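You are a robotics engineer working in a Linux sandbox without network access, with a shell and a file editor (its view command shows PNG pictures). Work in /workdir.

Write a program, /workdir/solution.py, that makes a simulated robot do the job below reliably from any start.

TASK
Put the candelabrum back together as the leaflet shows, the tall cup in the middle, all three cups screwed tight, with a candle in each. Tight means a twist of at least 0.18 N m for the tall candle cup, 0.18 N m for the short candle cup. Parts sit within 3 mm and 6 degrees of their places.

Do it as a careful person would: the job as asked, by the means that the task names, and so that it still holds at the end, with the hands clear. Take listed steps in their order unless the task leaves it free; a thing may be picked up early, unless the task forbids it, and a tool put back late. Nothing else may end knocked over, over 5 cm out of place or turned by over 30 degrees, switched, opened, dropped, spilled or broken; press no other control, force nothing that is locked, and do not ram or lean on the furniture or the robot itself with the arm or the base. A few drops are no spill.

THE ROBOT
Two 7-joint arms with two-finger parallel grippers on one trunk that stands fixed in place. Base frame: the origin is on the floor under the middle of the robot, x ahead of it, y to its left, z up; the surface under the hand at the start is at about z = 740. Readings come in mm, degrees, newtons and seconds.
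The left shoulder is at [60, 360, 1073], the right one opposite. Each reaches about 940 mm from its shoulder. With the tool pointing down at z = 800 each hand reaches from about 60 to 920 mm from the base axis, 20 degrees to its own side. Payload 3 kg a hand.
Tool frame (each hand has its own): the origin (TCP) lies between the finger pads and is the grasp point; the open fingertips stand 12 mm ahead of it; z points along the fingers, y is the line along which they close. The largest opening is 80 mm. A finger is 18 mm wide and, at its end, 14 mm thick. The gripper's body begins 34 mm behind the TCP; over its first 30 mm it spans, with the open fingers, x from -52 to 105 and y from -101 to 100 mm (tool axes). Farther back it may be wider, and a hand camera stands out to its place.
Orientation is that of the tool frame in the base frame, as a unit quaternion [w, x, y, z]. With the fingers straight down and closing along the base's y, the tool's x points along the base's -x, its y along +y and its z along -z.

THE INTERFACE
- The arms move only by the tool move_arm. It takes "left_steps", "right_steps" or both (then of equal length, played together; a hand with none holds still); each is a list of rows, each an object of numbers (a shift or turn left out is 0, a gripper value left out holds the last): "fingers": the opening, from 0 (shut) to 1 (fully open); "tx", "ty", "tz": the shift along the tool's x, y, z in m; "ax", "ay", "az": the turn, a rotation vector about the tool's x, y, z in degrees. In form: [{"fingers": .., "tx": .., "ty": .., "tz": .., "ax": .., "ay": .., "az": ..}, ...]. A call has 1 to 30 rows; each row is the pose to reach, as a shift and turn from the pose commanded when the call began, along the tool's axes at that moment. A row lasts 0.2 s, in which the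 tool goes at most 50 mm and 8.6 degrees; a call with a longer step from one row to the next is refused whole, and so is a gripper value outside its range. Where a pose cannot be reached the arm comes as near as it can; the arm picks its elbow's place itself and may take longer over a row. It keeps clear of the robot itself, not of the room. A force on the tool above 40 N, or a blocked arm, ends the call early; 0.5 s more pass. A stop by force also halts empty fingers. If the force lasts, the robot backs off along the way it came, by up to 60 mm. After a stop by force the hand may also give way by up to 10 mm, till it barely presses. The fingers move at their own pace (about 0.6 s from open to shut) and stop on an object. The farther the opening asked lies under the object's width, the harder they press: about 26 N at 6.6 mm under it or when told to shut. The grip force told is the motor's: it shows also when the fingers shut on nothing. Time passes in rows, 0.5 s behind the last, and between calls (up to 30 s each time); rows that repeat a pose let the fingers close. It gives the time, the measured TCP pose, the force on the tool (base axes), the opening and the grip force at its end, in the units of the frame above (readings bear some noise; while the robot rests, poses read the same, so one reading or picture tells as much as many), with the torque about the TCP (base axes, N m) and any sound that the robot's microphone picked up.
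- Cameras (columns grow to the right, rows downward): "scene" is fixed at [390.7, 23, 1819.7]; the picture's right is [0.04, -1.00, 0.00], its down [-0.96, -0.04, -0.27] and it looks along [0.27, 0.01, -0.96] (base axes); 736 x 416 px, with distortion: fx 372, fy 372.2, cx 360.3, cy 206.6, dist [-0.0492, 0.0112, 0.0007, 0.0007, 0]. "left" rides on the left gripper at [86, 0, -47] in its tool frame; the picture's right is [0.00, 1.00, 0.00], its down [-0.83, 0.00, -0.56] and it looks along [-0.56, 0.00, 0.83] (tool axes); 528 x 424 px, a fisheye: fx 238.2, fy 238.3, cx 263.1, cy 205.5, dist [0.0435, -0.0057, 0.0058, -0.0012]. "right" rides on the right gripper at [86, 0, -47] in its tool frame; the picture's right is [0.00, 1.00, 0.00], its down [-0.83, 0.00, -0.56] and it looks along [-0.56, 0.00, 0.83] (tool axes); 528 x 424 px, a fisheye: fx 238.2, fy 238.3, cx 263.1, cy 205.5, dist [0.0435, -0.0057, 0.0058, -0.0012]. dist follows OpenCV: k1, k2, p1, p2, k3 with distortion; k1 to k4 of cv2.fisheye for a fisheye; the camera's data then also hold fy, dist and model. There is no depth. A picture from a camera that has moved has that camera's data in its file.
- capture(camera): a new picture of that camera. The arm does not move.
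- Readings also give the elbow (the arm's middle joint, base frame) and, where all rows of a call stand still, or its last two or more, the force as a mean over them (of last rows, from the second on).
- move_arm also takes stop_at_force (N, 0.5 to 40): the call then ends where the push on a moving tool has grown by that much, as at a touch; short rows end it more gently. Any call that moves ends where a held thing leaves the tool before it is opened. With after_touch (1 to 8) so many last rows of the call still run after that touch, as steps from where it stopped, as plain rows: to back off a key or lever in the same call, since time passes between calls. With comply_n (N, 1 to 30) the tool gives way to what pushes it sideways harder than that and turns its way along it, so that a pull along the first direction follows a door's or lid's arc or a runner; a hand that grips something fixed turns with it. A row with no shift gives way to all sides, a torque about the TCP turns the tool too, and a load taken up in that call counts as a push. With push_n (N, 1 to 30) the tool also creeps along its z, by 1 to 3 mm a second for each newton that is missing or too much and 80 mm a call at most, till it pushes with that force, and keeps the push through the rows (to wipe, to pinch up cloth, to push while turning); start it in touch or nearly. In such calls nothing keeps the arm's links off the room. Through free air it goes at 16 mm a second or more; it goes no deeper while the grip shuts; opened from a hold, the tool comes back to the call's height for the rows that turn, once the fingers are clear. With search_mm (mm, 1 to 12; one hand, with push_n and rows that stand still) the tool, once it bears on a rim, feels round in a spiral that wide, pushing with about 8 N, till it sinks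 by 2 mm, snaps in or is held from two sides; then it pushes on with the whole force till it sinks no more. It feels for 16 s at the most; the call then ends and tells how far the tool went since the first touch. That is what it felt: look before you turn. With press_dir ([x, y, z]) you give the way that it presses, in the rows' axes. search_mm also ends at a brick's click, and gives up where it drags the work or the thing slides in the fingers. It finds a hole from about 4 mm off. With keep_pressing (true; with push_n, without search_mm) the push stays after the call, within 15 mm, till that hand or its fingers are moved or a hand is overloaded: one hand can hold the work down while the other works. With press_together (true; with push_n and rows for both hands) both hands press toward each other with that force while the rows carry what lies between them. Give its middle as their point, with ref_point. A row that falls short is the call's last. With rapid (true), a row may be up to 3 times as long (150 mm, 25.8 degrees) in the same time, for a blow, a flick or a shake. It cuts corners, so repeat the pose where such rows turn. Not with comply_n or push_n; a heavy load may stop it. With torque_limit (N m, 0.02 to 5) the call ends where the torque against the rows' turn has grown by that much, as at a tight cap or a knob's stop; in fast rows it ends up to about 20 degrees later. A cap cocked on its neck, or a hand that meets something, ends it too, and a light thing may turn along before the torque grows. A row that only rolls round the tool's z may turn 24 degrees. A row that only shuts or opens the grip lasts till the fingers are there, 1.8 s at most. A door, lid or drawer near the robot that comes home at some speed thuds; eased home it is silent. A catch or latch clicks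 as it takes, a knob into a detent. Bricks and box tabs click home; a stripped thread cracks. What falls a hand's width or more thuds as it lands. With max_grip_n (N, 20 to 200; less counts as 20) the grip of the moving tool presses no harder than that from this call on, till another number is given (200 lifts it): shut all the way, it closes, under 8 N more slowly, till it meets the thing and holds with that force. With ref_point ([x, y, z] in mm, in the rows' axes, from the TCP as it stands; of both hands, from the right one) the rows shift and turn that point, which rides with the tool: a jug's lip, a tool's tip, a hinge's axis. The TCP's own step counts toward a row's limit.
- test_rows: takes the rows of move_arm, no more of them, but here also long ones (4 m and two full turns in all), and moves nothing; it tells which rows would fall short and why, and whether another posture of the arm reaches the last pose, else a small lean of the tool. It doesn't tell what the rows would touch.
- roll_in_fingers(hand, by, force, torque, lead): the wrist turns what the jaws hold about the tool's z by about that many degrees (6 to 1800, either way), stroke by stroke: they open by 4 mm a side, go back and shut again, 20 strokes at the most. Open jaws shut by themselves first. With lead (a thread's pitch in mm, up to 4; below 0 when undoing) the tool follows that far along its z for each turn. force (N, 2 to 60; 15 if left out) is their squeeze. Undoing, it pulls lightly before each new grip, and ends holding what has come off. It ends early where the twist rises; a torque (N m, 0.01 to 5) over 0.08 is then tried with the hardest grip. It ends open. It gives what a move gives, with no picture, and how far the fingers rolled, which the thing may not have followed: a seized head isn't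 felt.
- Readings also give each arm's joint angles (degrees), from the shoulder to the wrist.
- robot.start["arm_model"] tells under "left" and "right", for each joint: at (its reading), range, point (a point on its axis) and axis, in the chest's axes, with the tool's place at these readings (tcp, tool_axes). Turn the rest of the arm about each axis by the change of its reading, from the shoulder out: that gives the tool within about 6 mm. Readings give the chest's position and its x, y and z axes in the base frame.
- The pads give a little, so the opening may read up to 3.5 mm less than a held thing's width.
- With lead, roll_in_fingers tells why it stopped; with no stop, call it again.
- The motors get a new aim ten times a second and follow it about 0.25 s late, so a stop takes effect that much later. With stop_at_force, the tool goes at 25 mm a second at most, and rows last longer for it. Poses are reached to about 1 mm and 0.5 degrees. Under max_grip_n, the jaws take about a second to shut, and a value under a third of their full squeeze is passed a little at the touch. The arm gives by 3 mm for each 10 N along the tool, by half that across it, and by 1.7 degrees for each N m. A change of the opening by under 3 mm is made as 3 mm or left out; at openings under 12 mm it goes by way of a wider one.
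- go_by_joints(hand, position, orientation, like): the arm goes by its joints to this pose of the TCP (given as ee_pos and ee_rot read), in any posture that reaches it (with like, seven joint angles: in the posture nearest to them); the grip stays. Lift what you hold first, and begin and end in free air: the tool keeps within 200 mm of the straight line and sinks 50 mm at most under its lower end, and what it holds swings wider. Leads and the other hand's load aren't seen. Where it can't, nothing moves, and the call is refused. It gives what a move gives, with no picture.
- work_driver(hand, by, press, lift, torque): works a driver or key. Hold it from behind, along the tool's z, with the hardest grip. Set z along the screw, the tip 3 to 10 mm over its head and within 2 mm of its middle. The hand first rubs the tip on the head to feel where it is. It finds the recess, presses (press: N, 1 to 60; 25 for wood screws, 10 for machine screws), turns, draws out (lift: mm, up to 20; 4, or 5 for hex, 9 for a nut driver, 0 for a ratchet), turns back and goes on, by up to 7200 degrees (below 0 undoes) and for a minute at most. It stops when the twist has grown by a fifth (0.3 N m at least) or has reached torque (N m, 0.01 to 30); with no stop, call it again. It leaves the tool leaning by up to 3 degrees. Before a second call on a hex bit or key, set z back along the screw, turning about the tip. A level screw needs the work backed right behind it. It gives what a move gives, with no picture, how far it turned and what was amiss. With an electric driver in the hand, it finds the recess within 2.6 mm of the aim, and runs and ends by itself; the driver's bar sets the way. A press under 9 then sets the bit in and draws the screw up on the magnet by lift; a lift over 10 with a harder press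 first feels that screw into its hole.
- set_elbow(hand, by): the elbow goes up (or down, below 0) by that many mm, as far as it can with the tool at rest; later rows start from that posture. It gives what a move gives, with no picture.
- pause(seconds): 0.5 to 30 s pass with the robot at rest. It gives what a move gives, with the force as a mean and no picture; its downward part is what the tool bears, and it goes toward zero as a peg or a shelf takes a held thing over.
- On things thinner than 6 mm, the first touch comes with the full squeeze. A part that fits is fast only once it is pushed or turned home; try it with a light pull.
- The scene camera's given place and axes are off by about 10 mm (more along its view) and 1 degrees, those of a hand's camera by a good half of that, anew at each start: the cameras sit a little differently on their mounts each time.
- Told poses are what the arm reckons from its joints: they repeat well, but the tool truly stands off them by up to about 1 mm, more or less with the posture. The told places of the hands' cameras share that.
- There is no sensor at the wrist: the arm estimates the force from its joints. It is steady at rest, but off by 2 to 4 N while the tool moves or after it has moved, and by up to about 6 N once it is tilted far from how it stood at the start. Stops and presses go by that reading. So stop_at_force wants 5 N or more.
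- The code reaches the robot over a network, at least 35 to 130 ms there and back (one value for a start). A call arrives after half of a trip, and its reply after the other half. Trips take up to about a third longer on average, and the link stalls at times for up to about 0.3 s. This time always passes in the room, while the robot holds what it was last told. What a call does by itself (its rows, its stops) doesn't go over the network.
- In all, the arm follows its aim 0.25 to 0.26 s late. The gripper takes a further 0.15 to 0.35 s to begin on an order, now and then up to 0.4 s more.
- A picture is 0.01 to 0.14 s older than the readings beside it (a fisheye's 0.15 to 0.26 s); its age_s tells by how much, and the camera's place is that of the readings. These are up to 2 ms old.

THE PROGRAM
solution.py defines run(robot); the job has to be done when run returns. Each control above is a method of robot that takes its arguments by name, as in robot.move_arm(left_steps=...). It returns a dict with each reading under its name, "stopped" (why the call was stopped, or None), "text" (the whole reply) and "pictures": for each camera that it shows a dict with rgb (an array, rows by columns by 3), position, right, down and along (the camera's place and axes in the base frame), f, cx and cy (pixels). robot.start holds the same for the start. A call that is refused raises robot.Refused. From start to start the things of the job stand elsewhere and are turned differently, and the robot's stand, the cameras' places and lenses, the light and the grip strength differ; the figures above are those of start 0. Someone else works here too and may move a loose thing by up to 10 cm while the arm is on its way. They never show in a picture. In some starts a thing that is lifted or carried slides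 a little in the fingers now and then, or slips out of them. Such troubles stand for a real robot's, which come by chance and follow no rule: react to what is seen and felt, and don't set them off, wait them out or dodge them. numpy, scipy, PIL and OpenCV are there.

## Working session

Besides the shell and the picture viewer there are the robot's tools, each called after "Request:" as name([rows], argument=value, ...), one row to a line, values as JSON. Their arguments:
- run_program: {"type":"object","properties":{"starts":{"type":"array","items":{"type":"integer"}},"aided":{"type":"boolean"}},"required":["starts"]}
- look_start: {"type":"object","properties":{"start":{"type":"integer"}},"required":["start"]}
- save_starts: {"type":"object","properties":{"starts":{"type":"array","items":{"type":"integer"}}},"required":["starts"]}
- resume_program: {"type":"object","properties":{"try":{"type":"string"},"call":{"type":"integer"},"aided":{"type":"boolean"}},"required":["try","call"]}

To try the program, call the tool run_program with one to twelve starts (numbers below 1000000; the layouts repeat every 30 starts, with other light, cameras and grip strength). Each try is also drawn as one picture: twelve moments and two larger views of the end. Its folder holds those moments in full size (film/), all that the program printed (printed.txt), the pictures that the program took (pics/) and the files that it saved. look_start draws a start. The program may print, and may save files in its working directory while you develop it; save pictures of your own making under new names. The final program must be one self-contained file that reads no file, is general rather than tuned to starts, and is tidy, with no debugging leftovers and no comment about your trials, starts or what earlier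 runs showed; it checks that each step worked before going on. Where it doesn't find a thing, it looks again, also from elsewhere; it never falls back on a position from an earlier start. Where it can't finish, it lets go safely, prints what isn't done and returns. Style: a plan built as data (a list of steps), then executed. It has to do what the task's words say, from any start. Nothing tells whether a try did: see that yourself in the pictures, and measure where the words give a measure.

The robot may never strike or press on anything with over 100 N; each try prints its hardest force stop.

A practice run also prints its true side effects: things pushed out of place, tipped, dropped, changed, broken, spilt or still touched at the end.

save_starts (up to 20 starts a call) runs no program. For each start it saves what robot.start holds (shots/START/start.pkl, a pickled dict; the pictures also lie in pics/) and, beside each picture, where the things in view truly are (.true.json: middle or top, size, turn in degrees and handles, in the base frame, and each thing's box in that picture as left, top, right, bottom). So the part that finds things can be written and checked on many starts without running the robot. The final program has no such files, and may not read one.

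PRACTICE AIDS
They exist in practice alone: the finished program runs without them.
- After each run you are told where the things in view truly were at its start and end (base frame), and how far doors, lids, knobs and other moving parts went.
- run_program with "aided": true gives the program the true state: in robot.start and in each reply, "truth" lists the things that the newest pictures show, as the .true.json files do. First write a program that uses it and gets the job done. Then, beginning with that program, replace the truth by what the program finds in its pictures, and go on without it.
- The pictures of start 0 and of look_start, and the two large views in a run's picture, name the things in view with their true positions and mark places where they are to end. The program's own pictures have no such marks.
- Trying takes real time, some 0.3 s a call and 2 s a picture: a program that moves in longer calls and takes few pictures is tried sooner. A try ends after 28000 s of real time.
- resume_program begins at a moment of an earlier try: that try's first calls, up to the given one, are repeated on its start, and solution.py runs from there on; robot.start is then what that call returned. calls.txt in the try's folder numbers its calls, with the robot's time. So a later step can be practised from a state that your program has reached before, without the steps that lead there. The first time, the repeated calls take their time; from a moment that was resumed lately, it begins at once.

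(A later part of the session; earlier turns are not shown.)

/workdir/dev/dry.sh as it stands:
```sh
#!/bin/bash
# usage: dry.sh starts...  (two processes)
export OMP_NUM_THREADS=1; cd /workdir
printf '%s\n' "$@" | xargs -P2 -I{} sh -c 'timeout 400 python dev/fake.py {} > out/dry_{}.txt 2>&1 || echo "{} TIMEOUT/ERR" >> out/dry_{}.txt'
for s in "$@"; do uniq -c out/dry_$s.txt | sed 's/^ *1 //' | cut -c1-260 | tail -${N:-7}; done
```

```bash
cd /workdir; cat src/h_lookout.py src/b_parts.py src/d_room.py
```

```text
# ---------------------------------------------------------------- keeping track of the parts

OUTLOOKS = {                    # (x, y, yaw, pitch) from which the cameras cover the table
    "right": ((430, -150, 0, -20), (520, -130, 80, -15), (720, -170, 80, -10), (700, -130, 0, -10),
              (620, -90, -70, -15)),
    "left": ((440, 360, 0, -20), (500, 300, -85, -15), (720, 320, -85, -10), (720, 380, 0, -10),
             (740, 300, 80, -10), (520, 270, 80, -15), (660, 170, 0, -10))}
OUTLOOK_HEIGHT = 1030.0


def outlooks(hand, height=OUTLOOK_HEIGHT, aside=0.0):
    return [hand.arm.within_reach(np.array([x, y + aside * hand.arm.inward, height, yaw, pitch], float))
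            for x, y, yaw, pitch in OUTLOOKS[hand.name]]


def gap_between(a, b):
    """How far two parts are apart as seen from above."""
    a, b = columns(a)[:, None], columns(b)[None]
    return (np.linalg.norm(a[..., :2] - b[..., :2], axis=2) - a[..., 2] - b[..., 2]).min()


class Lookout(Bench):
    """Finds the parts, and notices when they are moved."""

    def __init__(self, robot):
        super().__init__(robot)
        self.parts = [replace(resting(kind, (-500, 0), tilt=kind.tilts[0]), state="lost")
                      for kind, count in INVENTORY.items() for _ in range(count)]
        self.base = self.parts[0]
        self.rod = Part(ROD, self.base.pos, state="fitted")
        self.parts.append(self.rod)
        self.seats = {self.rod: (MIDDLE, 0.0)}      # each fitted part's post and height
        self.swing = 0.0                            # the direction of the cross arm
        self.oddities = []                          # places of patches that have been looked into

    def which(self, *states):
        return [part for part in self.parts if part.state in states]

    def post(self, side):
        """The point of the table under the rod, or under one of the cross arm's studs."""
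        return self.base.pos + side * STUD_OUT * heading(self.swing)

    def seated(self, kind, side, height):
        return Part(kind, self.post(side) + height * UP, turn(self.swing * UP), "fitted")

    def arrange(self):
        """Moves the fitted parts along with the base and the cross arm."""
        for part, seat in self.seats.items():
            placed = self.seated(part.kind, *seat)
            part.pos, part.rot, part.state = placed.pos, placed.rot, "fitted"

    def put(self, part, seen):
        part.moves += part.state == "lost" or apart(part.middle, seen.middle) > 6
        part.pos, part.rot, part.state = seen.pos, seen.rot, "loose"
        self.arrange()

    def hiding(self, view, part):
        """A mask of where other parts cover this one, or blend in with it."""
        camera = view.pose()[0]
        far = np.linalg.norm(part.middle - camera)
        return view.cover([other for other in self.which("loose", "fitted") if other is not part and (
            other.kind.stuff == part.kind.stuff or np.linalg.norm(other.middle - camera) < far)], 1)

    def refit(self, part, views, freedoms=None, reaches=(5, 3, 2)):
        return fit(part, views, freedoms, reaches, {view: self.hiding(view, part) for view in views})

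    def survey(self):
        """Looks the table over, calibrates the cameras, finds the parts and maps the room."""
        views = []
        for hand in (self.right, self.left):
            own = []
            for pose in outlooks(hand):
                self.travel(hand, pose)
                own.append(hand.look())
            hand.eye.tint = np.median([view.table_tint() for view in own], 0)
            calibrate_roughly(hand.eye, own)
            views += own
        self.identify(views)
        for part in self.which("loose"):
            for view in seeing(views, part):
                note_sighting(view, part, self.hiding(view, part))
        for hand in self.hands:
            calibrate(hand.eye)
        for part in self.which("loose"):
            self.put(part, self.refit(part, seeing(views, part))[0])
        self.identify(views)
        self.room = Room(views, self.which("loose", "fitted"))
        if self.which("lost"):
            self.find_lost(self.left)
            self.room = Room(views, self.parts)

    def identify(self, views):
        """Looks for the lost parts in these views: first for the large ones, then for the small."""
        for large in (True, False):
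            lost = [part for part in self.which("lost") if (part.kind in (BASE, ARM)) == large]
            known = self.which("loose") if self.base.state == "lost" else self.which("loose", "fitted")
            found = [entry for kind in dict.fromkeys(part.kind for part in lost)
                     for entry in candidates([part for part in lost if part.kind is kind], views, known)]
            for support, seen in sorted(found, key=lambda entry: -entry[0] - 0.07 * entry[1].as_usual):
                wanted = [part for part in lost if part.kind is seen.kind and part.state == "lost"]
                if (wanted and support > self.proof_needed(seen)
                        and all(gap_between(seen, other) > -8 for other in self.which("loose"))):
                    self.put(min(wanted, key=lambda part: apart(part.middle, seen.middle)), seen)

    def proof_needed(self, seen):
        """The support that a find needs: more if it's off the bare table, or has fallen over."""
        if self.room and self.room.lookup(self.room.leaning, seen.middle) == 0:
            return 1.0
        if self.room and self.room.lookup(self.room.low, seen.middle) == 0:
            return 0.68
        return 0.25 if seen.kind is BASE else 0.42 if seen.as_usual else 0.55

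    def strays(self, view):
        """(stuff, place) for the patches on the bare table that no known part explains."""
        known = self.which("loose", "fitted")
        for stuff in ("brass", "ruby", "wax", "marble"):
            for middle, area, _ in blobs(view, stuff, known):
                place = view.on_level(middle, TABLE + 15)
                size = np.sqrt(area) / view.scale(place)
                if (size > (45 if stuff == "marble" else 14) and view.overlooks(place)
                        and self.room.lookup(self.room.edge, place) > 20
                        and distance_to(np.vstack([columns(part) for part in known]), place) > 8
                        and all(apart(place, other) > 25 for other in self.oddities)):
                    self.oddities.append(place)
                    yield stuff, place

    def is_there(self, part, view):
        """Whether the picture shows the part where it should be; None if it can't tell."""
        hidden, own = self.hiding(view, part), view.cover([part]) > 0
        votes = view.votes(part.kind.stuff, hidden)[own]
        if (not view.overlooks(part.middle) or view.shows(part.at(part.kind.points)).mean() < 0.6
                or np.abs(votes).sum() <= 0.5 * own.sum()):
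            return None
        if votes.sum() > (0.3 if part is self.base else -0.1) * np.abs(votes).sum():
            return True
        seen, support = fit(part, [view], reaches=(5, 3, 2), hidden={view: hidden})
        return support > 0.3 and apart(seen.middle, part.middle) < 8

    def follow_swing(self, view):
        """Turns the model of the fitted cross arm to where the picture shows it; tells by how much."""
        riders = [part for part, (post, _) in self.seats.items()
                  if part.kind is ARM or (post != MIDDLE and part.kind.stuff == "brass")]
        others = [part for part in self.which("loose", "fitted") if part not in (self.base, *riders)]
        votes = view.votes("brass", view.cover(others, 1))

        def agreement(by):
            spin, foot = turn(by * UP), self.base.pos
            return votes[view.cover([replace(part, pos=foot + spin @ (part.pos - foot), rot=spin @ part.rot)
                                     for part in riders]) > 0].sum()

        rough = max(range(-90, 91, 3), key=lambda by: agreement(by) - 3 * abs(by))
        by = max(rough + np.arange(-2, 2.1, 0.5), key=agreement)
        if abs(by) <= 2 or agreement(by) <= max(0, agreement(0) + 150):
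            return 0.0
        self.swing += by
        self.arrange()
        return by

    def look(self, hand):
        """Takes a picture and holds the parts against it; none may have been moved."""
        view, turned = hand.look(), 0.0
        if (self.cross_arm().state == "fitted" and apart(self.base.pos, view.pose()[0]) < 260
                and self.is_there(self.base, view) is not False):
            turned = self.follow_swing(view)
        there = {part: self.is_there(part, view) for part in self.which("loose")}
        before = {part: part.middle for part in there}
        for part in there:
            if there[part] is False:
                part.state = "lost"
        self.identify([view])
        for stuff, place in list(self.strays(view)):
            for part in there:
                if (there[part] is None and part.kind.stuff == stuff
                        and apart(part.middle, place) < 115 + part.kind.radius):
                    part.state = "lost"
        for part, place in before.items():
            if part.state == "lost" or apart(part.middle, place) > 6:
                raise Upset(f"the {part.kind.name} isn't where it was")
        if abs(turned) > 7:
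            raise Upset("the cross arm has turned")
        return view

    def examine(self, part, view):
        """Takes a part's pose from a close picture; one that may have fallen over is tried in all poses."""
        guesses = [part]
        if part.tumbled:
            guesses += [resting(part.kind, part.middle, yaw, tilt, part.span[0])
                        for tilt in part.kind.tilts for yaw in range(0, 360, 45 if tilt else 360)]
        hidden, axis = {view: self.hiding(view, part)}, part.rot[:, 2]
        seen, support = max((fit(guess, [view], reaches=(5, 3, 2), hidden=hidden) for guess in guesses),
                            key=lambda entry: entry[1] + 0.04 * (entry[0].rot[:, 2] @ axis > 0.9))
        if support < (0.2 if part is self.base else 0.4):
            part.state, part.tumbled = "lost", part.moves > 1
            raise Upset(f"the {part.kind.name} doesn't look as expected")
        self.put(part, seen)
        part.tumbled = False
        if seen.rot[:, 2] @ axis < 0.95:
            raise Upset(f"the {part.kind.name} lies otherwise than it seemed to")

    def find_lost(self, hand):
        """Looks from one place after another till all parts are found, with this hand first."""
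        if not self.which("lost"):
            return
        last = self.which("lost")[0].middle
        height = max(OUTLOOK_HEIGHT - 40, 45 + max(part.span[1] for part in self.standing()))
        height += 55 if hand.held else 0
        places = [(hand, hand.arm.within_reach(np.r_[(last - 30 * heading(yaw))[:2], height, yaw, -10]))
                  for yaw in yaw_of(last - hand.arm.shoulder) + hand.arm.inward * np.array([0, 90])
                  if last[0] > 0]
        for aside in (0.0, 70.0):
            for looker in sorted(self.hands, key=lambda each: apart(each.arm.shoulder, last)):
                poses = outlooks(looker, max(height, OUTLOOK_HEIGHT), aside)
                places += [(looker, pose) for pose in sorted(poses, key=lambda pose: apart(pose, last))]
        views = []
        for looker, pose in places:
            try:
                self.travel(looker, pose)
            except NoWay:
                continue
            views.append(looker.look())
            self.identify(views[-6:])
            if not self.which("lost"):
                return
            for part in self.which("lost"):
                part.tumbled |= len(views) >= 2
        raise Failed("can't find the " + " and the ".join(part.kind.name for part in self.which("lost")))

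    def topmost(self, side):
        """What the next part goes onto at this post: the bright threaded end of the rod or stud, or a cup."""
        stack = [part for part, (post, _) in self.seats.items() if post == side and part.kind.hole]
        if stack and stack[-1].kind in CUPS:
            return stack[-1]
        radius, top = (ROD if side == MIDDLE else STUD).profile[-1]
        top += 0.0 if side == MIDDLE else self.cross_arm().pos[2] - TABLE
        foot = max([top - 15.2] + [part.pos[2] + part.kind.hole[1] - TABLE for part in stack])
        end = Kind("end of the post", "steel", ((radius, foot), (radius, top - 0.5), (radius - 0.5, top)))
        return self.seated(end, side, 0.0)

    def cross_arm(self):
        return next(part for part in self.parts if part.kind is ARM)

    def aim(self, view, side):
        """Where the top of this post is, by this picture."""
        seen, support = self.refit(self.base, [view], reaches=(18, 9, 4, 2))
        if support > 0.35 and apart(seen.pos, self.base.pos) > 5:
            self.put(self.base, seen)
            raise Upset("the marble base isn't where it was")
        top = self.topmost(side)
        hidden = {view: self.hiding(view, top)} if top.kind in CUPS else None
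        seen, support = max((fit(replace(top, pos=top.at((x, y, 0))), [view],
                                 shifts((1, 0, 0), (0, 1, 0), doubt=2.0), (5, 3, 2, 2), hidden)
                             for x in (0, -3, 3) for y in (0, -3, 3, -6, 6)),
                            key=lambda entry: entry[1] - 0.02 * apart(entry[0].pos, top.pos))
        if support < 0.45:
            self.base.state = "lost"
            raise Upset(f"the {top.kind.name} isn't to be seen")
        if side == MIDDLE:
            self.put(self.base, replace(self.base, pos=self.base.pos + seen.pos - top.pos))
        else:
            self.swing += wrap(yaw_of(side * (seen.pos - self.base.pos)) - self.swing)
            self.arrange()
        return seen.at((0, 0, seen.kind.height))

    def check_hold(self, hand, view):
        """Takes the held part's place between the fingers from the picture, and follows it if it has slid."""
        bare, part = View(hand.eye, view.lens, view.tool_pos, view.tool_rot, view.opening), hand.carried()
        across = shifts(hand.rot[:, 1], doubt=0.5) + (turns(UP, doubt=3.0) if part.kind is ARM else [])
        sliding = shifts(UP, doubt=3.0) + shifts(hand.rot[:, 0], doubt=0.3) + turns(hand.rot[:, 1], doubt=2.0)
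        seen, support = fit(part, [bare], across, (12, 6, 3, 2) if part.kind is ARM else (3, 2))
        slid, better = fit(part, [bare], across + sliding, (14, 7, 3, 2))
        slide = np.abs(slid.at(part.kind.points) - part.at(part.kind.points)).max()
        if better > support + 0.15 and slide > 2.5:
            seen, support = slid, better
        if support >= 0.4:
            hand.hold = replace(seen, pos=(seen.pos - hand.pos) @ hand.rot, rot=hand.rot.T @ seen.rot)

    def is_seated(self, part, view):
        """Whether the picture shows a fitted part at its place, rather than higher up or not at all."""
        if part.kind is CANDLE:
            # Paper looks like wax, so a candle is judged where it hides its cup.
            cup = self.topmost(self.seats[part][0])
            hides = view.cover([cup]) & view.cover([replace(part, pos=cup.at((0, 0, cup.kind.height)))])
            return view.votes("wax", 1 - hides).sum() > 0
        alike = [other for other in self.which("loose", "fitted")
                 if other is not part and other.kind.stuff in (part.kind.stuff, "steel")]
        votes = view.votes(part.kind.stuff, view.cover(alike, 1))
        agreed, rise = max((votes[view.cover([replace(part, pos=part.pos + rise * UP)]) > 0].sum(), rise)
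                           for rise in range(-4, 40, 2))
        return agreed > 0 and rise <= 4


# ---------------------------------------------------------------- the parts

def ring(radius, centre, axis=UP, count=40):
    across = np.cross(axis, [0.0, 1.0, 0.0])
    across /= np.linalg.norm(across)
    angles = np.linspace(0, 2 * np.pi, count, endpoint=False)[:, None]
    return np.asarray(centre) + radius * (np.cos(angles) * across
                                          + np.sin(angles) * np.cross(axis, across))


def lathe(profile, x=0.0):
    """Convex slices of a turned shape with this (radius, height) profile."""
    rings = [ring(r, (x, 0.0, z)) for r, z in profile]
    return [np.vstack(pair) for pair in zip(rings, rings[1:])]


def tube(radius, path):
    """Convex slices of a bent tube along these (x, z) points."""
    points = np.array([(x, 0.0, z) for x, z in path])
    ways = np.gradient(points, axis=0)
    rings = [ring(radius, p, w / np.linalg.norm(w), 12) for p, w in zip(points, ways)]
    return [np.vstack(pair) for pair in zip(rings, rings[1:])]


@dataclass(eq=False)
class Kind:
    """A part's shape. Its frame has the origin in the middle of its foot and z along its axis."""
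    name: str
    stuff: str                  # what it looks like: brass, ruby, wax, marble or steel
    profile: tuple              # (radius, height) from the foot up
    hole: tuple = None          # (radius, height) of the opening that shows from above
    grip: float = 0.0           # how far over its foot the pads take it
    width: float = 0.0          # what the fingers then close on
    tilts: tuple = (0,)         # of its axis in the poses in which it can rest, the likeliest first
    other_grips: tuple = ()     # where else the pads can take it when it lies
    extra: list = field(default_factory=list)

    def __post_init__(self):
        self.slices = lathe(self.profile) + self.extra
        self.points = np.vstack(self.slices)
        self.radius = max(r for r, _ in self.profile)
        self.height = self.profile[-1][1]
        self.tipping = np.degrees(np.arctan2(self.profile[0][0], 0.55 * self.height))


MIDDLE, ONE_SIDE, OTHER_SIDE = 0, 1, -1     # the posts: the rod and the cross arm's two studs
STUD_OUT = 85.0
BRANCH = ((14, 6.3), (22, 6.3), (28, 9.1), (35, 18), (42, 21), (49, 20.1), (56, 13.1), (62, 6.3),
          (67, 5.4), (74, 5.4))

BASE = Kind("marble base", "marble", ((70, 0), (70, 35)),
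            grip=146.0, width=8.0)          # on the rod, below its thread
ROD = Kind("rod", "steel", ((3.9, 35), (3.9, 107), (3.9, 179)))
STUD = Kind("stud", "steel", ((3.6, 12), (3.6, 27)))
BELL = Kind("bell foot", "brass",
            ((27.7, 0), (27.7, 7.2), (20.7, 11.2), (10.9, 15.8), (11.5, 17.3), (11.5, 20)),
            hole=(4.1, 20), grip=8.5, width=54.6)
STEM = Kind("fluted stem", "brass",
            ((13.7, 0), (13.7, 3.9), (12.2, 6.5), (12.2, 33.5), (13.7, 36.1), (13.7, 40)),
            hole=(4.1, 40), grip=31.0, width=26.2, tilts=(0, 90))
BALL = Kind("ruby glass ball", "ruby", ((10.7, 0), (17.4, 9.3), (17.4, 18.7), (10.7, 28)),
            hole=(4.1, 28), grip=12.0, width=34.9, tilts=(0, 54, 90))
COLLAR = Kind("beaded collar", "brass", ((17.2, 0), (17.6, 8.1), (13.4, 10)),
              hole=(4.1, 9.2), grip=8.5, width=34.7)
ARM = Kind("cross arm", "brass", ((15, 0), (15, 12)), hole=(4.2, 12), grip=8.5, width=29.8,
           extra=[piece for side in (1, -1) for piece in
                  lathe(((13.1, 0), (13.1, 12)), side * STUD_OUT) + lathe(STUD.profile, side * STUD_OUT)
                  + tube(4.0, [(side * x, z) for x, z in BRANCH])])
SPOOL = Kind("spool neck", "brass",
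             ((10.7, 0), (10.7, 2.6), (8.6, 5.5), (8.6, 12.5), (10.7, 15.4), (10.7, 18)),
             hole=(4.0, 18), grip=11.0, width=19.7, tilts=(0, 90))
PAN = Kind("drip pan", "brass", ((23, 0), (24.3, 8.8)), hole=(4.2, 2.9), grip=8.5, width=47.2)
TALL_CUP = Kind("tall candle cup", "brass",
                ((12, 0), (12, 2.9), (8.8, 5.6), (8.8, 20.3), (13.9, 26.4), (13.9, 43.7), (15.5, 44),
                 (15.5, 45)), hole=(11.5, 45), grip=37.0, width=29.7, tilts=(84.5, 0))
SHORT_CUP = Kind("short candle cup", "brass",
                 ((11.8, 0), (11.8, 3.1), (8.6, 5.7), (8.6, 11.3), (13.7, 16.8), (13.7, 34.6),
                  (15.7, 34.9), (15.7, 36)), hole=(11.6, 36), grip=32.0, width=29.1, tilts=(0, 83))
CANDLE = Kind("candle", "wax", ((8.1, 0), (9.8, 3.7), (9.8, 58), (3.8, 66)),
              grip=49.0, width=19.4, tilts=(0, 90), other_grips=(15.0, 32.0))

FINISHED = Kind("room for the finished candelabrum", "brass", ((110, 0), (110, 235)))

CUPS = (TALL_CUP, SHORT_CUP)
INVENTORY = {BASE: 1, BELL: 1, STEM: 1, BALL: 1, COLLAR: 1, ARM: 1, SPOOL: 1,
             PAN: 3, TALL_CUP: 1, SHORT_CUP: 2, CANDLE: 3}


@dataclass(eq=False)
class Part:
    kind: Kind
    pos: np.ndarray
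    rot: np.ndarray = field(default_factory=lambda: np.eye(3))
    state: str = "loose"        # loose, lost, held or fitted
    moves: int = 0              # how often it has come to rest anew
    tumbled: bool = False       # whether it may lie otherwise than it did

    def at(self, points):
        """Points of the part's own frame in the base frame."""
        return self.pos + np.asarray(points, float) @ self.rot.T

    @property
    def middle(self):
        return self.at((0, 0, self.kind.height / 2))

    @property
    def tilt(self):
        return np.degrees(np.arccos(self.rot[2, 2].clip(-1, 1)))

    @property
    def stands(self):
        return self.tilt < 25

    @property
    def as_usual(self):
        return abs(self.tilt - self.kind.tilts[0]) < 10

    @property
    def tilts(self):
        """The tilts in which it may be resting."""
        return self.kind.tilts if self.tumbled else [min(self.kind.tilts, key=lambda t: abs(t - self.tilt))]

    @property
    def span(self):
        """The heights of its lowest and highest points."""
        heights = self.at(self.kind.points)[:, 2]
        return heights.min(), heights.max()

    def riding(self, pos, rot):
        """A copy of a part that is placed in the tool frame, for the tool at this place."""
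        return replace(self, pos=pos + rot @ self.pos, rot=rot @ self.rot)


def resting(kind, middle, yaw=0.0, tilt=0.0, floor=TABLE):
    """A part that rests on a level floor, its top tilted toward yaw."""
    rot = turn(yaw * UP) @ turn((0, tilt, 0))
    pos = np.array([middle[0], middle[1], 0.0]) - rot[:, 2] * kind.height / 2
    pos[2] = floor - (kind.points @ rot[2]).min()
    return Part(kind, pos, rot)


def settled(part):
    """How the part comes to rest when it's let go on the table."""
    if part.tilt < 45:
        return resting(part.kind, part.pos, yaw_of(part.rot[:, 0]))
    return resting(part.kind, part.middle, yaw_of(part.rot[:, 2]), max(part.kind.tilts))


# ---------------------------------------------------------------- the room

class Room:
    """What stands on and around the table besides the parts, as maps of the distance to it."""
    CELL, CORNER, SIZE = 2.5, np.array([200.0, -600.0]), (400, 580)
    LOW_HEIGHT = 22.0           # of racks and trays
    WALL_GAP = 16.0             # between the table and the wall on its left
    LEAN = 0.42                 # how far a propped-up leaflet recedes for each mm of height

    def __init__(self, views, parts):
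        x, y = np.indices(self.SIZE) * self.CELL + self.CORNER[:, None, None]
        cells = np.dstack([x, y, np.full(self.SIZE, TABLE)])
        seen, bare, bright = np.zeros((3, *self.SIZE))
        for view in views:
            pixels = view.project(cells)
            yellow, green, warm = (sample(cv2.GaussianBlur(tone, (0, 0), 1.0), pixels)
                                   for tone in (*view.tones()[:2], view.warmth()))
            rays = cells - view.pose()[0]
            steep = ramp(-rays[..., 2] / np.linalg.norm(rays, axis=2), 0.35, 0.7)
            weight = steep * sample(view.usable() & (1 - view.cover(parts, 3)), pixels)
            seen += weight
            bare += weight * ((warm < 0.1) & (np.abs(green) < 0.06))
            bright += weight * (yellow > 0.5)
        to_part = np.min([np.hypot(x - cx, y - cy) - radius for part in parts
                          for cx, cy, radius, _ in columns(part)], 0)
        labels, _ = ndimage.label(opened((bare > 0.3 * seen) | ((seen < 0.5) & (to_part < 30)), 2))
        table = labels == np.bincount(labels[labels > 0]).argmax()
        coloured = cv2.dilate(opened(~table & (bright > 0.6 * seen), 3).astype(np.uint8), disc(4)) > 0
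        labels, _ = ndimage.label(opened(~table & ~coloured, 5) & (x > 370))
        large = np.bincount(labels.ravel()) * self.CELL ** 2 > 120 ** 2
        tall = ndimage.binary_fill_holes(large[labels] & (labels > 0))
        self.wall = float(np.median(np.where(table, y, 0).max(1)[(x[:, 0] > 420) & (x[:, 0] < 800)]))
        self.masks = opened(~table & ~tall, 5) & (x > 370), tall & (y < self.wall - 25), ~table
        self.low, self.leaning, self.edge = (
            ndimage.distance_transform_edt(~mask).astype(np.float32) * self.CELL for mask in self.masks)

    def lookup(self, distances, points):
        index = np.round((points[..., :2] - self.CORNER) / self.CELL).astype(int)
        return distances[index[..., 0].clip(0, self.SIZE[0] - 1), index[..., 1].clip(0, self.SIZE[1] - 1)]

    def distance(self, points):
        height = points[..., 2] - TABLE
        low = np.hypot(self.lookup(self.low, points), (height - self.LOW_HEIGHT).clip(0))
        drawn_back = points - self.LEAN * height[..., None] * np.array([1.0, 0.0, 0.0])
        return np.minimum(np.minimum(low, 0.9 * self.lookup(self.leaning, drawn_back)),
                          self.wall + self.WALL_GAP - points[..., 1])


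def columns(part):
    """Upright cylinders (x, y, radius, top) that enclose the part."""
    kind = part.kind
    if not part.stands and not kind.extra:
        heights = np.linspace(0.3 * kind.radius, kind.height - 0.3 * kind.radius, 6)
        spine = part.at(heights[:, None] * UP)
        return np.c_[spine[:, :2], np.full(6, kind.radius + 1), spine[:, 2] + kind.radius]
    found = []
    for piece in kind.slices:
        points = part.at(piece)
        middle = points[:, :2].mean(0)
        found.append([*middle, np.linalg.norm(points[:, :2] - middle, axis=1).max(), points[:, 2].max()])
    return np.array(found)
```

```bash
cd /workdir; ps aux | grep -v grep | grep python | head; tail -n 3 out/shut_a.txt; tail -n 3 out/shut_b.txt; ls dev
```

```text
   18 short candle cup [ 968. -208.] base [707. 179.] fitted NOT EVEN BARE
   18 short candle cup [ 922. -103.] base [707. 179.] fitted NOT EVEN BARE
18 tested 45
   21 candle [610.  93.] base [653. 171.] fitted bare table ok
   21 candle [ 983. -105.] base [653. 171.] fitted NOT EVEN BARE
21 tested 45
basec.py
build.py
c1.py
c2.py
c3.py
c4.py
c5.py
c6.py
c7.py
cam0.py
dbg.py
dry.sh
ed.py
fake.py
fall.py
glare.py
lib0.py
mont.py
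moved.py
only_survey.py
prof.py
prof2.py
refall.py
run_close.py
run_close2.py
run_drop.py
run_elbow.py
run_spy.py
run_wall.py
rv.py
shut.py
slide.py
spy.py
stuck.py
summ.py
sv.py
t1.py
t2.py
t3.py
t4.py
t5.py
t6.py
t7.py
t8.py
t9.py
top.py
tr.py
tv.py
why.py
```

```bash
cd /workdir; kill -- -$(cat /tmp/bash_jobs.1000/4c095e1ea41a/pid); sleep 1; pkill -f dev/shut.py; cat dev/build.py; cat dev/fake.py | head -150; cat dev/spy.py dev/run_spy.py
```

```text
import glob,sys
files=sorted(glob.glob('/workdir/src/*.py'))+sys.argv[1:]
open('/workdir/solution.py','w').write(''.join(open(f).read() for f in files).rstrip('\n')+'\n')
# kinematic dry run of the planner
import sys; sys.path.insert(0,'/workdir/dev')
from tv import *
import os
S=src()
np.set_printoptions(precision=1,suppress=True)
def quat(R): return np.roll(Rotation.from_matrix(R).as_quat(),1).tolist()
class Fake:
    class Refused(Exception): pass
    def __init__(s,st):
        s.start=pickle.load(open(f'/workdir/shots/{st}/start.pkl','rb')); s.t=0; s.n=0; s.resets=0; s.worst=(99,); s.J=None
        s.arm={h:S.Arm(h,s.start) for h in S.HANDS}; s.q={h:np.array(s.start[h+'_joint angles']) for h in S.HANDS}
        s.p={h:np.array(s.start[h+'_ee_pos']) for h in S.HANDS}; s.R={h:qmat(s.start[h+'_ee_rot']) for h in S.HANDS}; s.w={h:80. for h in S.HANDS}
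    def reply(s,stop=None):
        s.n+=1; r={'stopped':stop,'t':s.t}
        for h in S.HANDS: r[h+'_ft_torque']=[0,0,0.3*(s.w[h]<35)]
        for h in S.HANDS: r.update({h+'_ee_pos':s.p[h].tolist(),h+'_ee_rot':quat(s.R[h]),h+'_joint angles':s.q[h].tolist(),h+'_gripper_width':s.w[h]})
        return r
    def move_arm(s,left_steps=None,right_steps=None,**kw):
        h='left' if left_steps else 'right'; rows=left_steps or right_steps; assert len(rows)<=30
        p0,R0=s.p[h],s.R[h]; s.t+=0.5; A=s.arm[h]; hand=getattr(s.J,h)
        for r in rows:
            p=p0+R0@np.array([r.get(k,0) for k in('tx','ty','tz')])*1000; R=R0@S.turn([r.get(k,0) for k in('ax','ay','az')])
            d=np.linalg.norm(p-s.p[h]); assert d<=50 and np.linalg.norm(S.turn_of(R.T@s.R[h]))<8.6
            s.t+=max(0.2,d/25 if 'stop_at_force' in kw else 0); s.p[h],s.R[h]=p,R
            yaw=S.yaw_of(np.cross(R[:,1],S.UP)); pose=np.r_[p,yaw,np.degrees(np.arctan2(R[:,2]@S.heading(yaw),-R[2,2]))]
            s.q[h]=A.follow(A.follow(s.q[h],pose),pose)
            lim=np.array(s.start['arm_model'][h]['range']); m=min((s.q[h]-lim[:,0]).min(),(lim[:,1]-s.q[h]).min())
            if m<0: print('   JOINT LIMIT',h,s.q[h],pose)
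            if s.J.room:
                B=A.link_balls(s.q[h][None])[0]; pts,ax,_,_=A.chain(s.q[h][None])
                g=(np.minimum(s.J.room.distance(B[:,:3]),S.distance_to([c for q in s.J.standing() for c in S.columns(q)],B[:,:3]))-B[:,3])
                if g.min()<s.worst[0]: s.worst=(round(g.min()),int(g.argmin()),pose.round().tolist())
            if 'fingers' in r:
                s.w[h]=r['fingers']*80
                if r['fingers']==0:
                    s.t+=1; s.w[h]=S.width_of(S.hold_of(min(s.J.which('loose','fitted'),key=lambda q:min(np.linalg.norm(q.at((0,0,q.kind.grip))-p),np.linalg.norm(q.middle-p)+5)),pose))
        return s.reply()
    def go_by_joints(s,hand,position,orientation,like): s.q[hand]=np.array(like); s.t+=1.5; s.resets+=1; return s.reply()
    def roll_in_fingers(s,**kw): s.t+=50; return {**s.reply(),'fingers rolled':720}
class Generic:
    wall=555.; edge=None
    def distance(s,p): return np.minimum(np.minimum(s.wall-p[...,1],0.9*(960-p[...,0]+0.42*(p[...,2]-740))),np.maximum(900-p[...,0],p[...,2]-775))
    def lookup(s,_,p): return np.minimum(np.minimum(s.wall-p[...,1],p[...,0]-335),np.minimum(p[...,1]+290,900-p[...,0]))
S.note_sighting=lambda *a:None; S.calibrate=lambda *a:None
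class Dry(S.Job):
    def survey(s):
        for h in (s.right,s.left):
            for pose in S.outlooks(h): s.travel(h,pose)
        T=s.T
        for p in s.parts[:-1]:
            t=next(t for t in T if t.kind is p.kind); T.remove(t); s.put(p,t)
        f=f'/workdir/out/room{s.st}.pkl'
        if os.path.exists(f): s.room=S.Room.__new__(S.Room); s.room.__dict__.update(pickle.load(open(f,'rb')))
        else: s.room=Generic(); s.room.wall=max(555,max(p.pos[1]+60 for p in s.parts))
    def look(s,h): s.pics+=1
    def hiding(s,*a): pass
    def find_lost(s,h):
        for p in s.which('lost'): p.state='loose'
    def examine(s,p,*a): pass
    def aim(s,v,side): t=s.topmost(side); return t.at((0,0,t.kind.height))
    def check_hold(s,*a): pass
    def is_seated(s,*a): return True
    def pick(s,h,p,g): s.log.append(f"{h.name[0].upper()}:{p.kind.name.split()[0][:4]}"+(f"/{g[4]:.0f}" if abs(g[4])>1 else '')+'E'*int(S.by_ends(S.hold_of(p,g)))); super().pick(h,p,g)
    def carry_base(s,h,g): s.log.append(f"->{(g-s.base.pos)[:2]}"); super().carry_base(h,g)
    def put_down(s,h): p=h.held; super().put_down(h); s.log.append('v' if p.stands else '_')
def shake(J,seed):
    rng=np.random.default_rng(seed*100+J.st); f=f'/workdir/out/room{J.st}.pkl'; room=Generic()
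    if os.path.exists(f): room=S.Room.__new__(S.Room); room.__dict__.update(pickle.load(open(f,'rb')))
    for p in [J.T[0],*rng.choice(J.T[1:],4,replace=False)]:
        for _ in range(50):
            q=S.replace(p,pos=p.pos+rng.uniform(40,100)*S.heading(rng.uniform(0,360)))
            if len(p.kind.tilts)>1 and rng.random()<0.5: q=S.resting(p.kind,q.pos,rng.uniform(0,360),rng.choice(p.kind.tilts))
            if all(S.gap_between(q,o)>15 for o in J.T if o is not p) and 380<q.pos[0]<860 and room.lookup(room.edge,q.at(q.kind.points)).min()>35: p.pos,p.rot=q.pos,q.rot; break
def dry(st,seed=None):
    r=Fake(st); J=r.J=Dry(r); J.T=true_parts(S,truth(st)); J.st=st; J.log=[]; J.pics=0; t0=time.time()
    if seed is not None: shake(J,seed)
    try: J.work(); res='ok'
    except S.Failed as e: res=f'FAILED {e} at {J.to_do[0]}'
    J.stand_back()
    print(st,res,f't={r.t:.0f} calls={r.n} pics={J.pics} resets={r.resets} cpu={time.time()-t0:.0f} worst={r.worst} swing={J.swing:.0f}\n    ',' '.join(J.log),flush=True)
if __name__=='__main__':
    seed=int(os.environ['SEED']) if 'SEED' in os.environ else None
    for st in map(int,sys.argv[1:]): dry(st,seed)
import pickle, json, os, sys, time
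class Spy:
    """dev only: logs every call and keeps the pictures"""
    def __init__(s,robot):
        s.r=robot; s.start=robot.start; s.Refused=robot.Refused; s.n=0; s.last=dict(robot.start); s.T=time.time()
        if 'arm_model' in robot.start: pickle.dump({k:v for k,v in robot.start.items() if k!='pictures'},open('start.pkl','wb'))
    def __getattr__(s,name):
        def f(**kw):
            r=getattr(s.r,name)(**kw); s.n+=1; s.last.update(r)
            rec={k:v for k,v in r.items() if k not in('pictures','text','arm_model','chest position','chest axes')}
            rec['text']=[l for l in r['text'].split('\n') if not l.startswith(('left','right','chest','t:','stops so','truth'))][:4]
            rec.update(n=s.n,call=name,real=round(time.time()-s.T),kw={k:(v if not k.endswith('steps') else [len(v),v[-1]]) for k,v in kw.items()})
            with open('trace.jsonl','a') as o: o.write(json.dumps(rec,default=lambda x:np.asarray(x).tolist())+'\n')
            if name=='capture' and kw['camera']!='scene':
                h=kw['camera']
                pickle.dump({'pic':r['pictures'][h],'hand':h,'pos':s.last[h+'_ee_pos'],'rot':s.last[h+'_ee_rot'],'opening':s.last[h+'_gripper_width'],'truth':r.get('truth')},open(f'v{s.n:04d}.pkl','wb'))
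            return r
        return f


def _log(*a):
    with open('log.txt','a') as o: print(f"[{_SPY.n} t={_SPY.last['t']:.0f}]",*a,file=o)
def _d(x):
    if isinstance(x,Part): return f"{x.kind.name}@{np.round(x.pos,1).tolist()}"
    if isinstance(x,Hand): return x.name
    if isinstance(x,np.ndarray): return str(np.round(x,1).tolist())
    if isinstance(x,View): return 'view'
    if isinstance(x,tuple): return '('+' '.join(map(_d,x))+')'
    if isinstance(x,float): return f'{x:.2f}'
    return str(x)[:60]
def _wrap(cls,name,before=True):
    f=getattr(cls,name)
    def g(s,*a,**k):
        if before: _log(name,*map(_d,a))
        try: r=f(s,*a,**k)
        except Exception as e:
            _log('  !!',name,type(e).__name__,e); raise
        if not before: _log('  ',name,*map(_d,a),'->',_d(r))
        return r
    setattr(cls,name,g)
for _n in ('pick','put_down','carry_base','mount','tighten','move_base'): _wrap(Job,_n)
for _n in ('aim','is_seated','twist','run_down','follow_swing'): _wrap(Job,_n,False)
_wrap(Hand,'lower',False)
_put=Job.put
def _put2(s,part,seen):
    if part.state=='lost' or apart(part.middle,seen.middle)>1.5: _log('   put',part.state,_d(part),'->',_d(seen),np.round(seen.rot[:,2],2))
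    _put(s,part,seen)
Job.put=_put2
_ch=Job.check_hold
def _ch2(s,hand,view):
    a=hand.hold; _ch(s,hand,view)
    if hand.hold is not a: _log('   hold changed',_d(a),_d(hand.hold),np.round(turn_of(hand.hold.rot@a.rot.T),1))
Job.check_hold=_ch2
_look=Hand.look
def _look2(s):
    v=_look(s); J=_JOB[0]
    pickle.dump({'fix':s.eye.fix,'tint':s.eye.tint,'parts':[(p.kind.name,p.pos,p.rot,p.state) for p in J.parts],'swing':J.swing,
                 'hold':s.held and (s.held.kind.name,s.hold.pos,s.hold.rot)},open(f's{_SPY.n:04d}.pkl','wb'))
    return v
Hand.look=_look2
_JOB=[]
_init=Job.__init__
def _init2(s,r): _init(s,r); _JOB.append(s)
Job.__init__=_init2
_survey=Job.survey
def _survey2(s):
    _survey(s); pickle.dump(dict(s.room.__dict__),open('room.pkl','wb')); _log('surveyed',np.round(s.left.eye.fix,2),np.round(s.right.eye.fix,2))
Job.survey=_survey2
_run=run
def run(robot):
    global _SPY
    _SPY=Spy(robot)
    try: _run(_SPY)
    except Exception:
        import traceback; print(traceback.format_exc()[-1200:])
    print('calls',_SPY.n,'t',_SPY.last['t'],'real',round(time.time()-_SPY.T))
```

```bash
cd /workdir; python dev/build.py; N=3 bash dev/dry.sh 0 4 9 10 25 16 2 7 12 19 22 28
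```

```text
0 ok t=796 calls=280 pics=72 resets=15 cpu=33 worst=(16, 1, [641.0, 26.0, 754.0, 60.0, 0.0]) swing=-114
     L:bell L:flut L:ruby L:bead L:cros L:spoo/12 L:drip L:tall/24 v L:tall R:drip L:drip/12 L:shor L:shor L:cand L:cand R:cand/24
4 ok t=822 calls=288 pics=75 resets=15 cpu=48 worst=(12, 2, [702.0, 395.0, 756.0, -105.0, 12.0]) swing=-103
     L:bell L:flut L:ruby L:bead L:cros L:spoo/12 L:drip/12 L:tall/12 _ R:tall/24 v L:tall L:drip L:drip L:shor L:shor L:cand L:cand/24 R:cand/12
9 ok t=800 calls=285 pics=75 resets=14 cpu=35 worst=(17, 1, [542.0, 130.0, 777.0, -75.0, 0.0]) swing=-102
     L:bell L:flut/12 L:ruby/12 L:bead L:cros L:spoo/12 L:drip L:tall/24 v L:tall L:drip L:drip L:shor L:shor L:cand/12 L:cand R:cand v L:cand
10 ok t=783 calls=278 pics=75 resets=11 cpu=113 worst=(7, 2, [822.0, 80.0, 777.0, -30.0, 12.0]) swing=-147
     L:bell L:flut L:ruby L:bead L:shor/12 v L:cros L:spoo L:drip/12 L:tall/-48 v L:tall L:drip L:drip L:shor L:shor L:cand/24 L:cand R:cand/24
25 ok t=786 calls=276 pics=74 resets=10 cpu=36 worst=(43, 8, [405.0, 383.0, 1100.0, -8.0, -0.0]) swing=-109
     L:marb/12 ->[-60.   0.] L:bell L:flut/24 L:ruby L:bead L:cros L:spoo L:drip L:tall/24 v L:tall L:drip L:drip L:shor R:shor L:cand L:cand L:cand/12
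16 ok t=776 calls=272 pics=72 resets=13 cpu=35 worst=(9, 1, [739.0, 59.0, 755.0, 150.0, 12.0]) swing=-106
     L:bell L:flut L:ruby L:bead/12 L:cros L:spoo L:drip/12 L:tall/20 v L:tall L:drip L:drip L:shor L:shor L:cand L:cand/12 L:cand
2 ok t=769 calls=267 pics=72 resets=10 cpu=51 worst=(14, 2, [689.0, 376.0, 754.0, 30.0, -0.0]) swing=-164
     L:bell L:flut L:ruby L:bead/-24 L:cros L:spoo L:drip/12 L:tall/24 v L:tall L:drip/-12 L:drip L:shor L:shor L:cand L:cand R:cand/24
7 ok t=781 calls=276 pics=74 resets=12 cpu=48 worst=(14, 1, [751.0, 398.0, 754.0, -0.0, 0.0]) swing=-15
     L:marb ->[-150.  105.] L:bell L:flut/12 L:ruby L:bead/24 L:cros/12 L:spoo/24 L:drip L:tall/24 v L:tall L:drip L:drip L:shor L:shor L:cand L:cand L:cand
12 ok t=810 calls=286 pics=72 resets=20 cpu=40 worst=(37, 8, [426.0, 318.0, 959.0, -27.0, 0.0]) swing=-82
     L:bell L:flut L:ruby L:bead L:cros L:spoo L:drip R:tall/-48 v L:tall L:drip L:drip L:shor/12 L:shor L:cand L:cand L:cand
19 ok t=877 calls=317 pics=81 resets=17 cpu=41 worst=(6, 2, [484.0, 340.0, 754.0, 0.0, -47.0]) swing=-107
     L:bell L:flut L:ruby L:bead/-47 v L:bead L:cros L:spoo/12 L:drip L:tallE _ R:tall/24 v L:tall L:drip L:drip L:shor R:shor/-35 v L:shor L:cand/12 L:cand R:cand/12
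22 ok t=807 calls=285 pics=75 resets=14 cpu=50 worst=(10, 2, [610.0, 371.0, 757.0, 60.0, 0.0]) swing=-101
     L:bell L:flut L:ruby L:bead/12 L:cros L:spoo L:drip/12 L:tall/12 _ R:tall/24 v L:tall L:drip/12 L:drip L:shor L:shor L:cand L:cand L:cand
28 ok t=786 calls=278 pics=75 resets=11 cpu=37 worst=(10, 2, [719.0, 322.0, 794.0, -150.0, 12.0]) swing=-100
     L:bell L:flut L:ruby L:bead L:cros L:spoo L:drip/12 L:tall/12E _ L:tall/24 v L:tall L:drip L:drip L:shor L:shor L:cand/12 L:cand L:cand/24
```

```bash
cd /workdir; python dev/build.py dev/spy.py dev/run_spy.py
```

```text
(no output)
```

Request:
run_program(starts=[124,129,115,100])

```text
start 124: the program ran to its end; ended at 1104 s after 464 calls; force stops 0; side effects: none; picture: runs/026_start124/film.png
truly, at the start (base frame, mm): marble base middle [643.0, 221.0, 829.0], turned 0.0 degrees; bell foot middle [478.0, 168.0, 750.0], turned -35.0 degrees; fluted stem middle [397.0, 498.0, 760.0], turned 118.0 degrees; ruby glass ball middle [665.0, 472.0, 754.0], turned -6.0 degrees; beaded collar middle [520.0, 323.0, 745.0], turned 133.0 degrees; cross arm middle [779.0, 405.0, 753.0], turned 95.0 degrees; spool neck middle [702.0, 394.0, 749.0], turned 116.0 degrees; drip pan middle [703.0, 73.0, 745.0], turned 158.0 degrees; dinner candle middle [757.0, -13.0, 773.0], turned 132.0 degrees; drip pan middle [512.0, -213.0, 745.0], turned 157.0 degrees; dinner candle middle [785.0, -80.0, 773.0], turned -20.0 degrees; drip pan middle [509.0, 29.0, 745.0], turned -69.0 degrees; dinner candle middle [867.0, -144.0, 773.0], turned -92.0 degrees; tall candle cup middle [558.0, 105.0, 755.0], turned -126.0 degrees; short candle cup middle [544.0, -88.0, 758.0], turned -78.0 degrees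; short candle cup middle [624.0, -109.0, 758.0], turned -4.0 degrees
truly, at the end (base frame, mm): marble base middle [642.0, 221.0, 829.0], turned 0.0 degrees; bell foot middle [643.0, 221.0, 785.0], turned -32.0 degrees; fluted stem middle [642.0, 221.0, 815.0], turned 120.0 degrees; ruby glass ball middle [643.0, 221.0, 849.0], turned -4.0 degrees; beaded collar middle [642.0, 222.0, 868.0], turned 134.0 degrees; cross arm middle [643.0, 221.0, 886.0], turned 76.0 degrees; spool neck middle [643.0, 221.0, 894.0], turned 117.0 degrees; drip pan middle [643.0, 221.0, 908.0], turned -125.0 degrees; dinner candle middle [623.0, 138.0, 939.0], turned 134.0 degrees; drip pan middle [663.0, 304.0, 890.0], turned 32.0 degrees; dinner candle middle [664.0, 304.0, 939.0], turned -18.0 degrees; drip pan middle [623.0, 140.0, 890.0], turned -8.0 degrees; dinner candle middle [642.0, 220.0, 966.0], turned -76.0 degrees; tall candle cup middle [642.0, 221.0, 929.0], turned -95.0 degrees; short candle cup middle [664.0, 304.0, 907.0], turned -98.0 degrees; short candle cup middle [622.0, 139.0, 907.0], turned -19.0 degrees
Trying again: the end of the post isn't to be seen.
Trying again: the end of the post isn't to be seen.
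Trying again: the end of the post isn't to be seen.
Trying again: the end of the post isn't to be seen.
Trying again: the end of the post isn't to be seen.
The candelabrum is put together.
calls 464 t 1104.3 real 2815

start 129: the program ran to its end; ended at 286 s after 141 calls; force stops 1, the hardest at 40 N; side effects: none; picture: runs/026_start129/film.png
truly, at the start (base frame, mm): marble base middle [455.0, 275.0, 829.0], turned 23.0 degrees; bell foot middle [768.0, 39.0, 750.0], turned 98.0 degrees; fluted stem middle [596.0, 350.0, 760.0], turned 120.0 degrees; ruby glass ball middle [501.0, 409.0, 754.0], turned -165.0 degrees; beaded collar middle [682.0, 5.0, 745.0], turned 170.0 degrees; cross arm middle [770.0, 425.0, 753.0], turned -80.0 degrees; spool neck middle [467.0, 475.0, 749.0], turned -38.0 degrees; drip pan middle [677.0, 132.0, 745.0], turned -47.0 degrees; dinner candle middle [589.0, 248.0, 773.0], turned 19.0 degrees; drip pan middle [433.0, 80.0, 745.0], turned 81.0 degrees; dinner candle middle [536.0, 43.0, 773.0], turned 178.0 degrees; drip pan middle [577.0, -152.0, 745.0], turned -117.0 degrees; dinner candle middle [786.0, -219.0, 773.0], turned -135.0 degrees; tall candle cup middle [707.0, 269.0, 755.0], turned -86.0 degrees; short candle cup middle [542.0, 130.0, 758.0], turned -102.0 degrees; short candle cup middle [649.0, -68.0, 758.0], turned 165.0 degrees
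truly, at the end (base frame, mm): marble base middle [455.0, 274.0, 829.0], turned 23.0 degrees; bell foot middle [455.0, 275.0, 785.0], turned 101.0 degrees; fluted stem middle [455.0, 274.0, 815.0], turned 123.0 degrees; ruby glass ball middle [455.0, 275.0, 849.0], turned -162.0 degrees; beaded collar middle [455.0, 275.0, 868.0], turned 173.0 degrees; cross arm middle [454.0, 274.0, 886.0], turned -102.0 degrees; spool neck middle [528.0, 516.0, 749.0], turned -51.0 degrees; drip pan middle [677.0, 132.0, 745.0], turned -47.0 degrees; dinner candle middle [589.0, 248.0, 773.0], turned 19.0 degrees; drip pan middle [433.0, 80.0, 745.0], turned 81.0 degrees; dinner candle middle [536.0, 43.0, 773.0], turned 178.0 degrees; drip pan middle [577.0, -152.0, 745.0], turned -117.0 degrees; dinner candle middle [786.0, -219.0, 773.0], turned -135.0 degrees; tall candle cup middle [707.0, 269.0, 755.0], turned -86.0 degrees; short candle cup middle [542.0, 130.0, 758.0], turned -102.0 degrees; short candle cup middle [649.0, -68.0, 758.0], turned 165.0 degrees
Trying again: the spool neck isn't where it was.
Trying again: the spool neck isn't where it was.
Trying again: no hand can get at the spool neck.
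Gave up: no hand can get at the spool neck. Not done: put the spool neck (middle); put the drip pan (middle); put the tall candle cup (middle); tighten the tall candle cup (middle); put the drip pan (side); put the drip pan (side); put the short candle cup (side); tighten the short candle cup (side); put the short candle cup (side); tighten the short candle cup (side); put the candle (side); put the candle (side); put the candle (middle).
calls 141 t 286.1 real 531

start 115: the program ran to its end; ended at 915 s after 384 calls; force stops 0; side effects: none; picture: runs/026_start115/film.png
truly, at the start (base frame, mm): marble base middle [830.0, 111.0, 829.0], turned -105.0 degrees; bell foot middle [599.0, 431.0, 750.0], turned -175.0 degrees; fluted stem middle [876.0, 490.0, 760.0], turned -93.0 degrees; ruby glass ball middle [687.0, 337.0, 754.0], turned -175.0 degrees; beaded collar middle [768.0, 274.0, 745.0], turned 92.0 degrees; cross arm middle [555.0, 286.0, 753.0], turned 105.0 degrees; spool neck middle [768.0, 421.0, 749.0], turned -32.0 degrees; drip pan middle [515.0, 120.0, 745.0], turned -26.0 degrees; dinner candle middle [637.0, 137.0, 773.0], turned 118.0 degrees; drip pan middle [681.0, 218.0, 745.0], turned 126.0 degrees; dinner candle middle [532.0, -127.0, 773.0], turned -79.0 degrees; drip pan middle [661.0, -101.0, 745.0], turned -46.0 degrees; dinner candle middle [658.0, -224.0, 773.0], turned 71.0 degrees; tall candle cup middle [621.0, -25.0, 755.0], turned 31.0 degrees; short candle cup middle [643.0, 73.0, 758.0], turned -11.0 degrees; short candle cup middle [758.0, -170.0, 758.0], turned -35.0 degrees
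truly, at the end (base frame, mm): marble base middle [770.0, 119.0, 829.0], turned -106.0 degrees; bell foot middle [770.0, 119.0, 785.0], turned 180.0 degrees; fluted stem middle [770.0, 119.0, 815.0], turned -158.0 degrees; ruby glass ball middle [770.0, 119.0, 849.0], turned 176.0 degrees; beaded collar middle [770.0, 119.0, 868.0], turned 87.0 degrees; cross arm middle [770.0, 119.0, 886.0], turned 69.0 degrees; spool neck middle [770.0, 120.0, 894.0], turned -7.0 degrees; drip pan middle [800.0, 199.0, 890.0], turned -137.0 degrees; dinner candle middle [741.0, 40.0, 939.0], turned 112.0 degrees; drip pan middle [770.0, 120.0, 908.0], turned 120.0 degrees; dinner candle middle [800.0, 199.0, 939.0], turned -84.0 degrees; drip pan middle [740.0, 39.0, 890.0], turned 24.0 degrees; dinner candle middle [769.0, 119.0, 966.0], turned 81.0 degrees; tall candle cup middle [770.0, 119.0, 929.0], turned -19.0 degrees; short candle cup middle [800.0, 199.0, 907.0], turned -52.0 degrees; short candle cup middle [740.0, 40.0, 907.0], turned -32.0 degrees
Trying again: the end of the post isn't to be seen.
Trying again: the ruby glass ball isn't where it was.
Trying again: the marble base isn't where it was.
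The candelabrum is put together.
calls 384 t 915.0 real 2383

start 100: the program ran to its end; ended at 967 s after 385 calls; force stops 1, the hardest at 40 N; side effects: none; picture: runs/026_start100/film.png
truly, at the start (base frame, mm): marble base middle [603.0, 79.0, 829.0], turned -95.0 degrees; bell foot middle [792.0, 341.0, 750.0], turned -93.0 degrees; fluted stem middle [724.0, 420.0, 760.0], turned -82.0 degrees; ruby glass ball middle [438.0, 366.0, 754.0], turned 166.0 degrees; beaded collar middle [477.0, 165.0, 745.0], turned 95.0 degrees; cross arm middle [740.0, 263.0, 753.0], turned -9.0 degrees; spool neck middle [549.0, 213.0, 749.0], turned 129.0 degrees; drip pan middle [529.0, -112.0, 745.0], turned -44.0 degrees; dinner candle middle [430.0, 104.0, 773.0], turned -155.0 degrees; drip pan middle [753.0, 120.0, 745.0], turned -155.0 degrees; dinner candle middle [655.0, 189.0, 773.0], turned -13.0 degrees; drip pan middle [519.0, -207.0, 745.0], turned 171.0 degrees; dinner candle middle [837.0, -19.0, 773.0], turned -77.0 degrees; tall candle cup middle [464.0, 282.0, 755.0], turned 71.0 degrees; short candle cup middle [823.0, 79.0, 758.0], turned -98.0 degrees; short candle cup middle [631.0, -147.0, 758.0], turned 105.0 degrees
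truly, at the end (base frame, mm): marble base middle [603.0, 79.0, 829.0], turned -95.0 degrees; bell foot middle [603.0, 78.0, 785.0], turned -90.0 degrees; fluted stem middle [604.0, 79.0, 815.0], turned -79.0 degrees; ruby glass ball middle [603.0, 79.0, 849.0], turned 172.0 degrees; beaded collar middle [604.0, 79.0, 868.0], turned 96.0 degrees; cross arm middle [604.0, 79.0, 886.0], turned 32.0 degrees; spool neck middle [603.0, 79.0, 894.0], turned 176.0 degrees; drip pan middle [531.0, 35.0, 890.0], turned 33.0 degrees; dinner candle middle [676.0, 125.0, 939.0], turned -153.0 degrees; drip pan middle [604.0, 79.0, 908.0], turned -153.0 degrees; dinner candle middle [532.0, 34.0, 939.0], turned -11.0 degrees; drip pan middle [676.0, 124.0, 890.0], turned 52.0 degrees; dinner candle middle [603.0, 79.0, 966.0], turned -58.0 degrees; tall candle cup middle [603.0, 79.0, 929.0], turned 38.0 degrees; short candle cup middle [676.0, 124.0, 907.0], turned -119.0 degrees; short candle cup middle [531.0, 35.0, 907.0], turned 79.0 degrees
Trying again: the ruby glass ball isn't where it was.
Trying again: the ruby glass ball doesn't look as expected.
The candelabrum is put together.
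calls 385 t 967.4 real 2518
```

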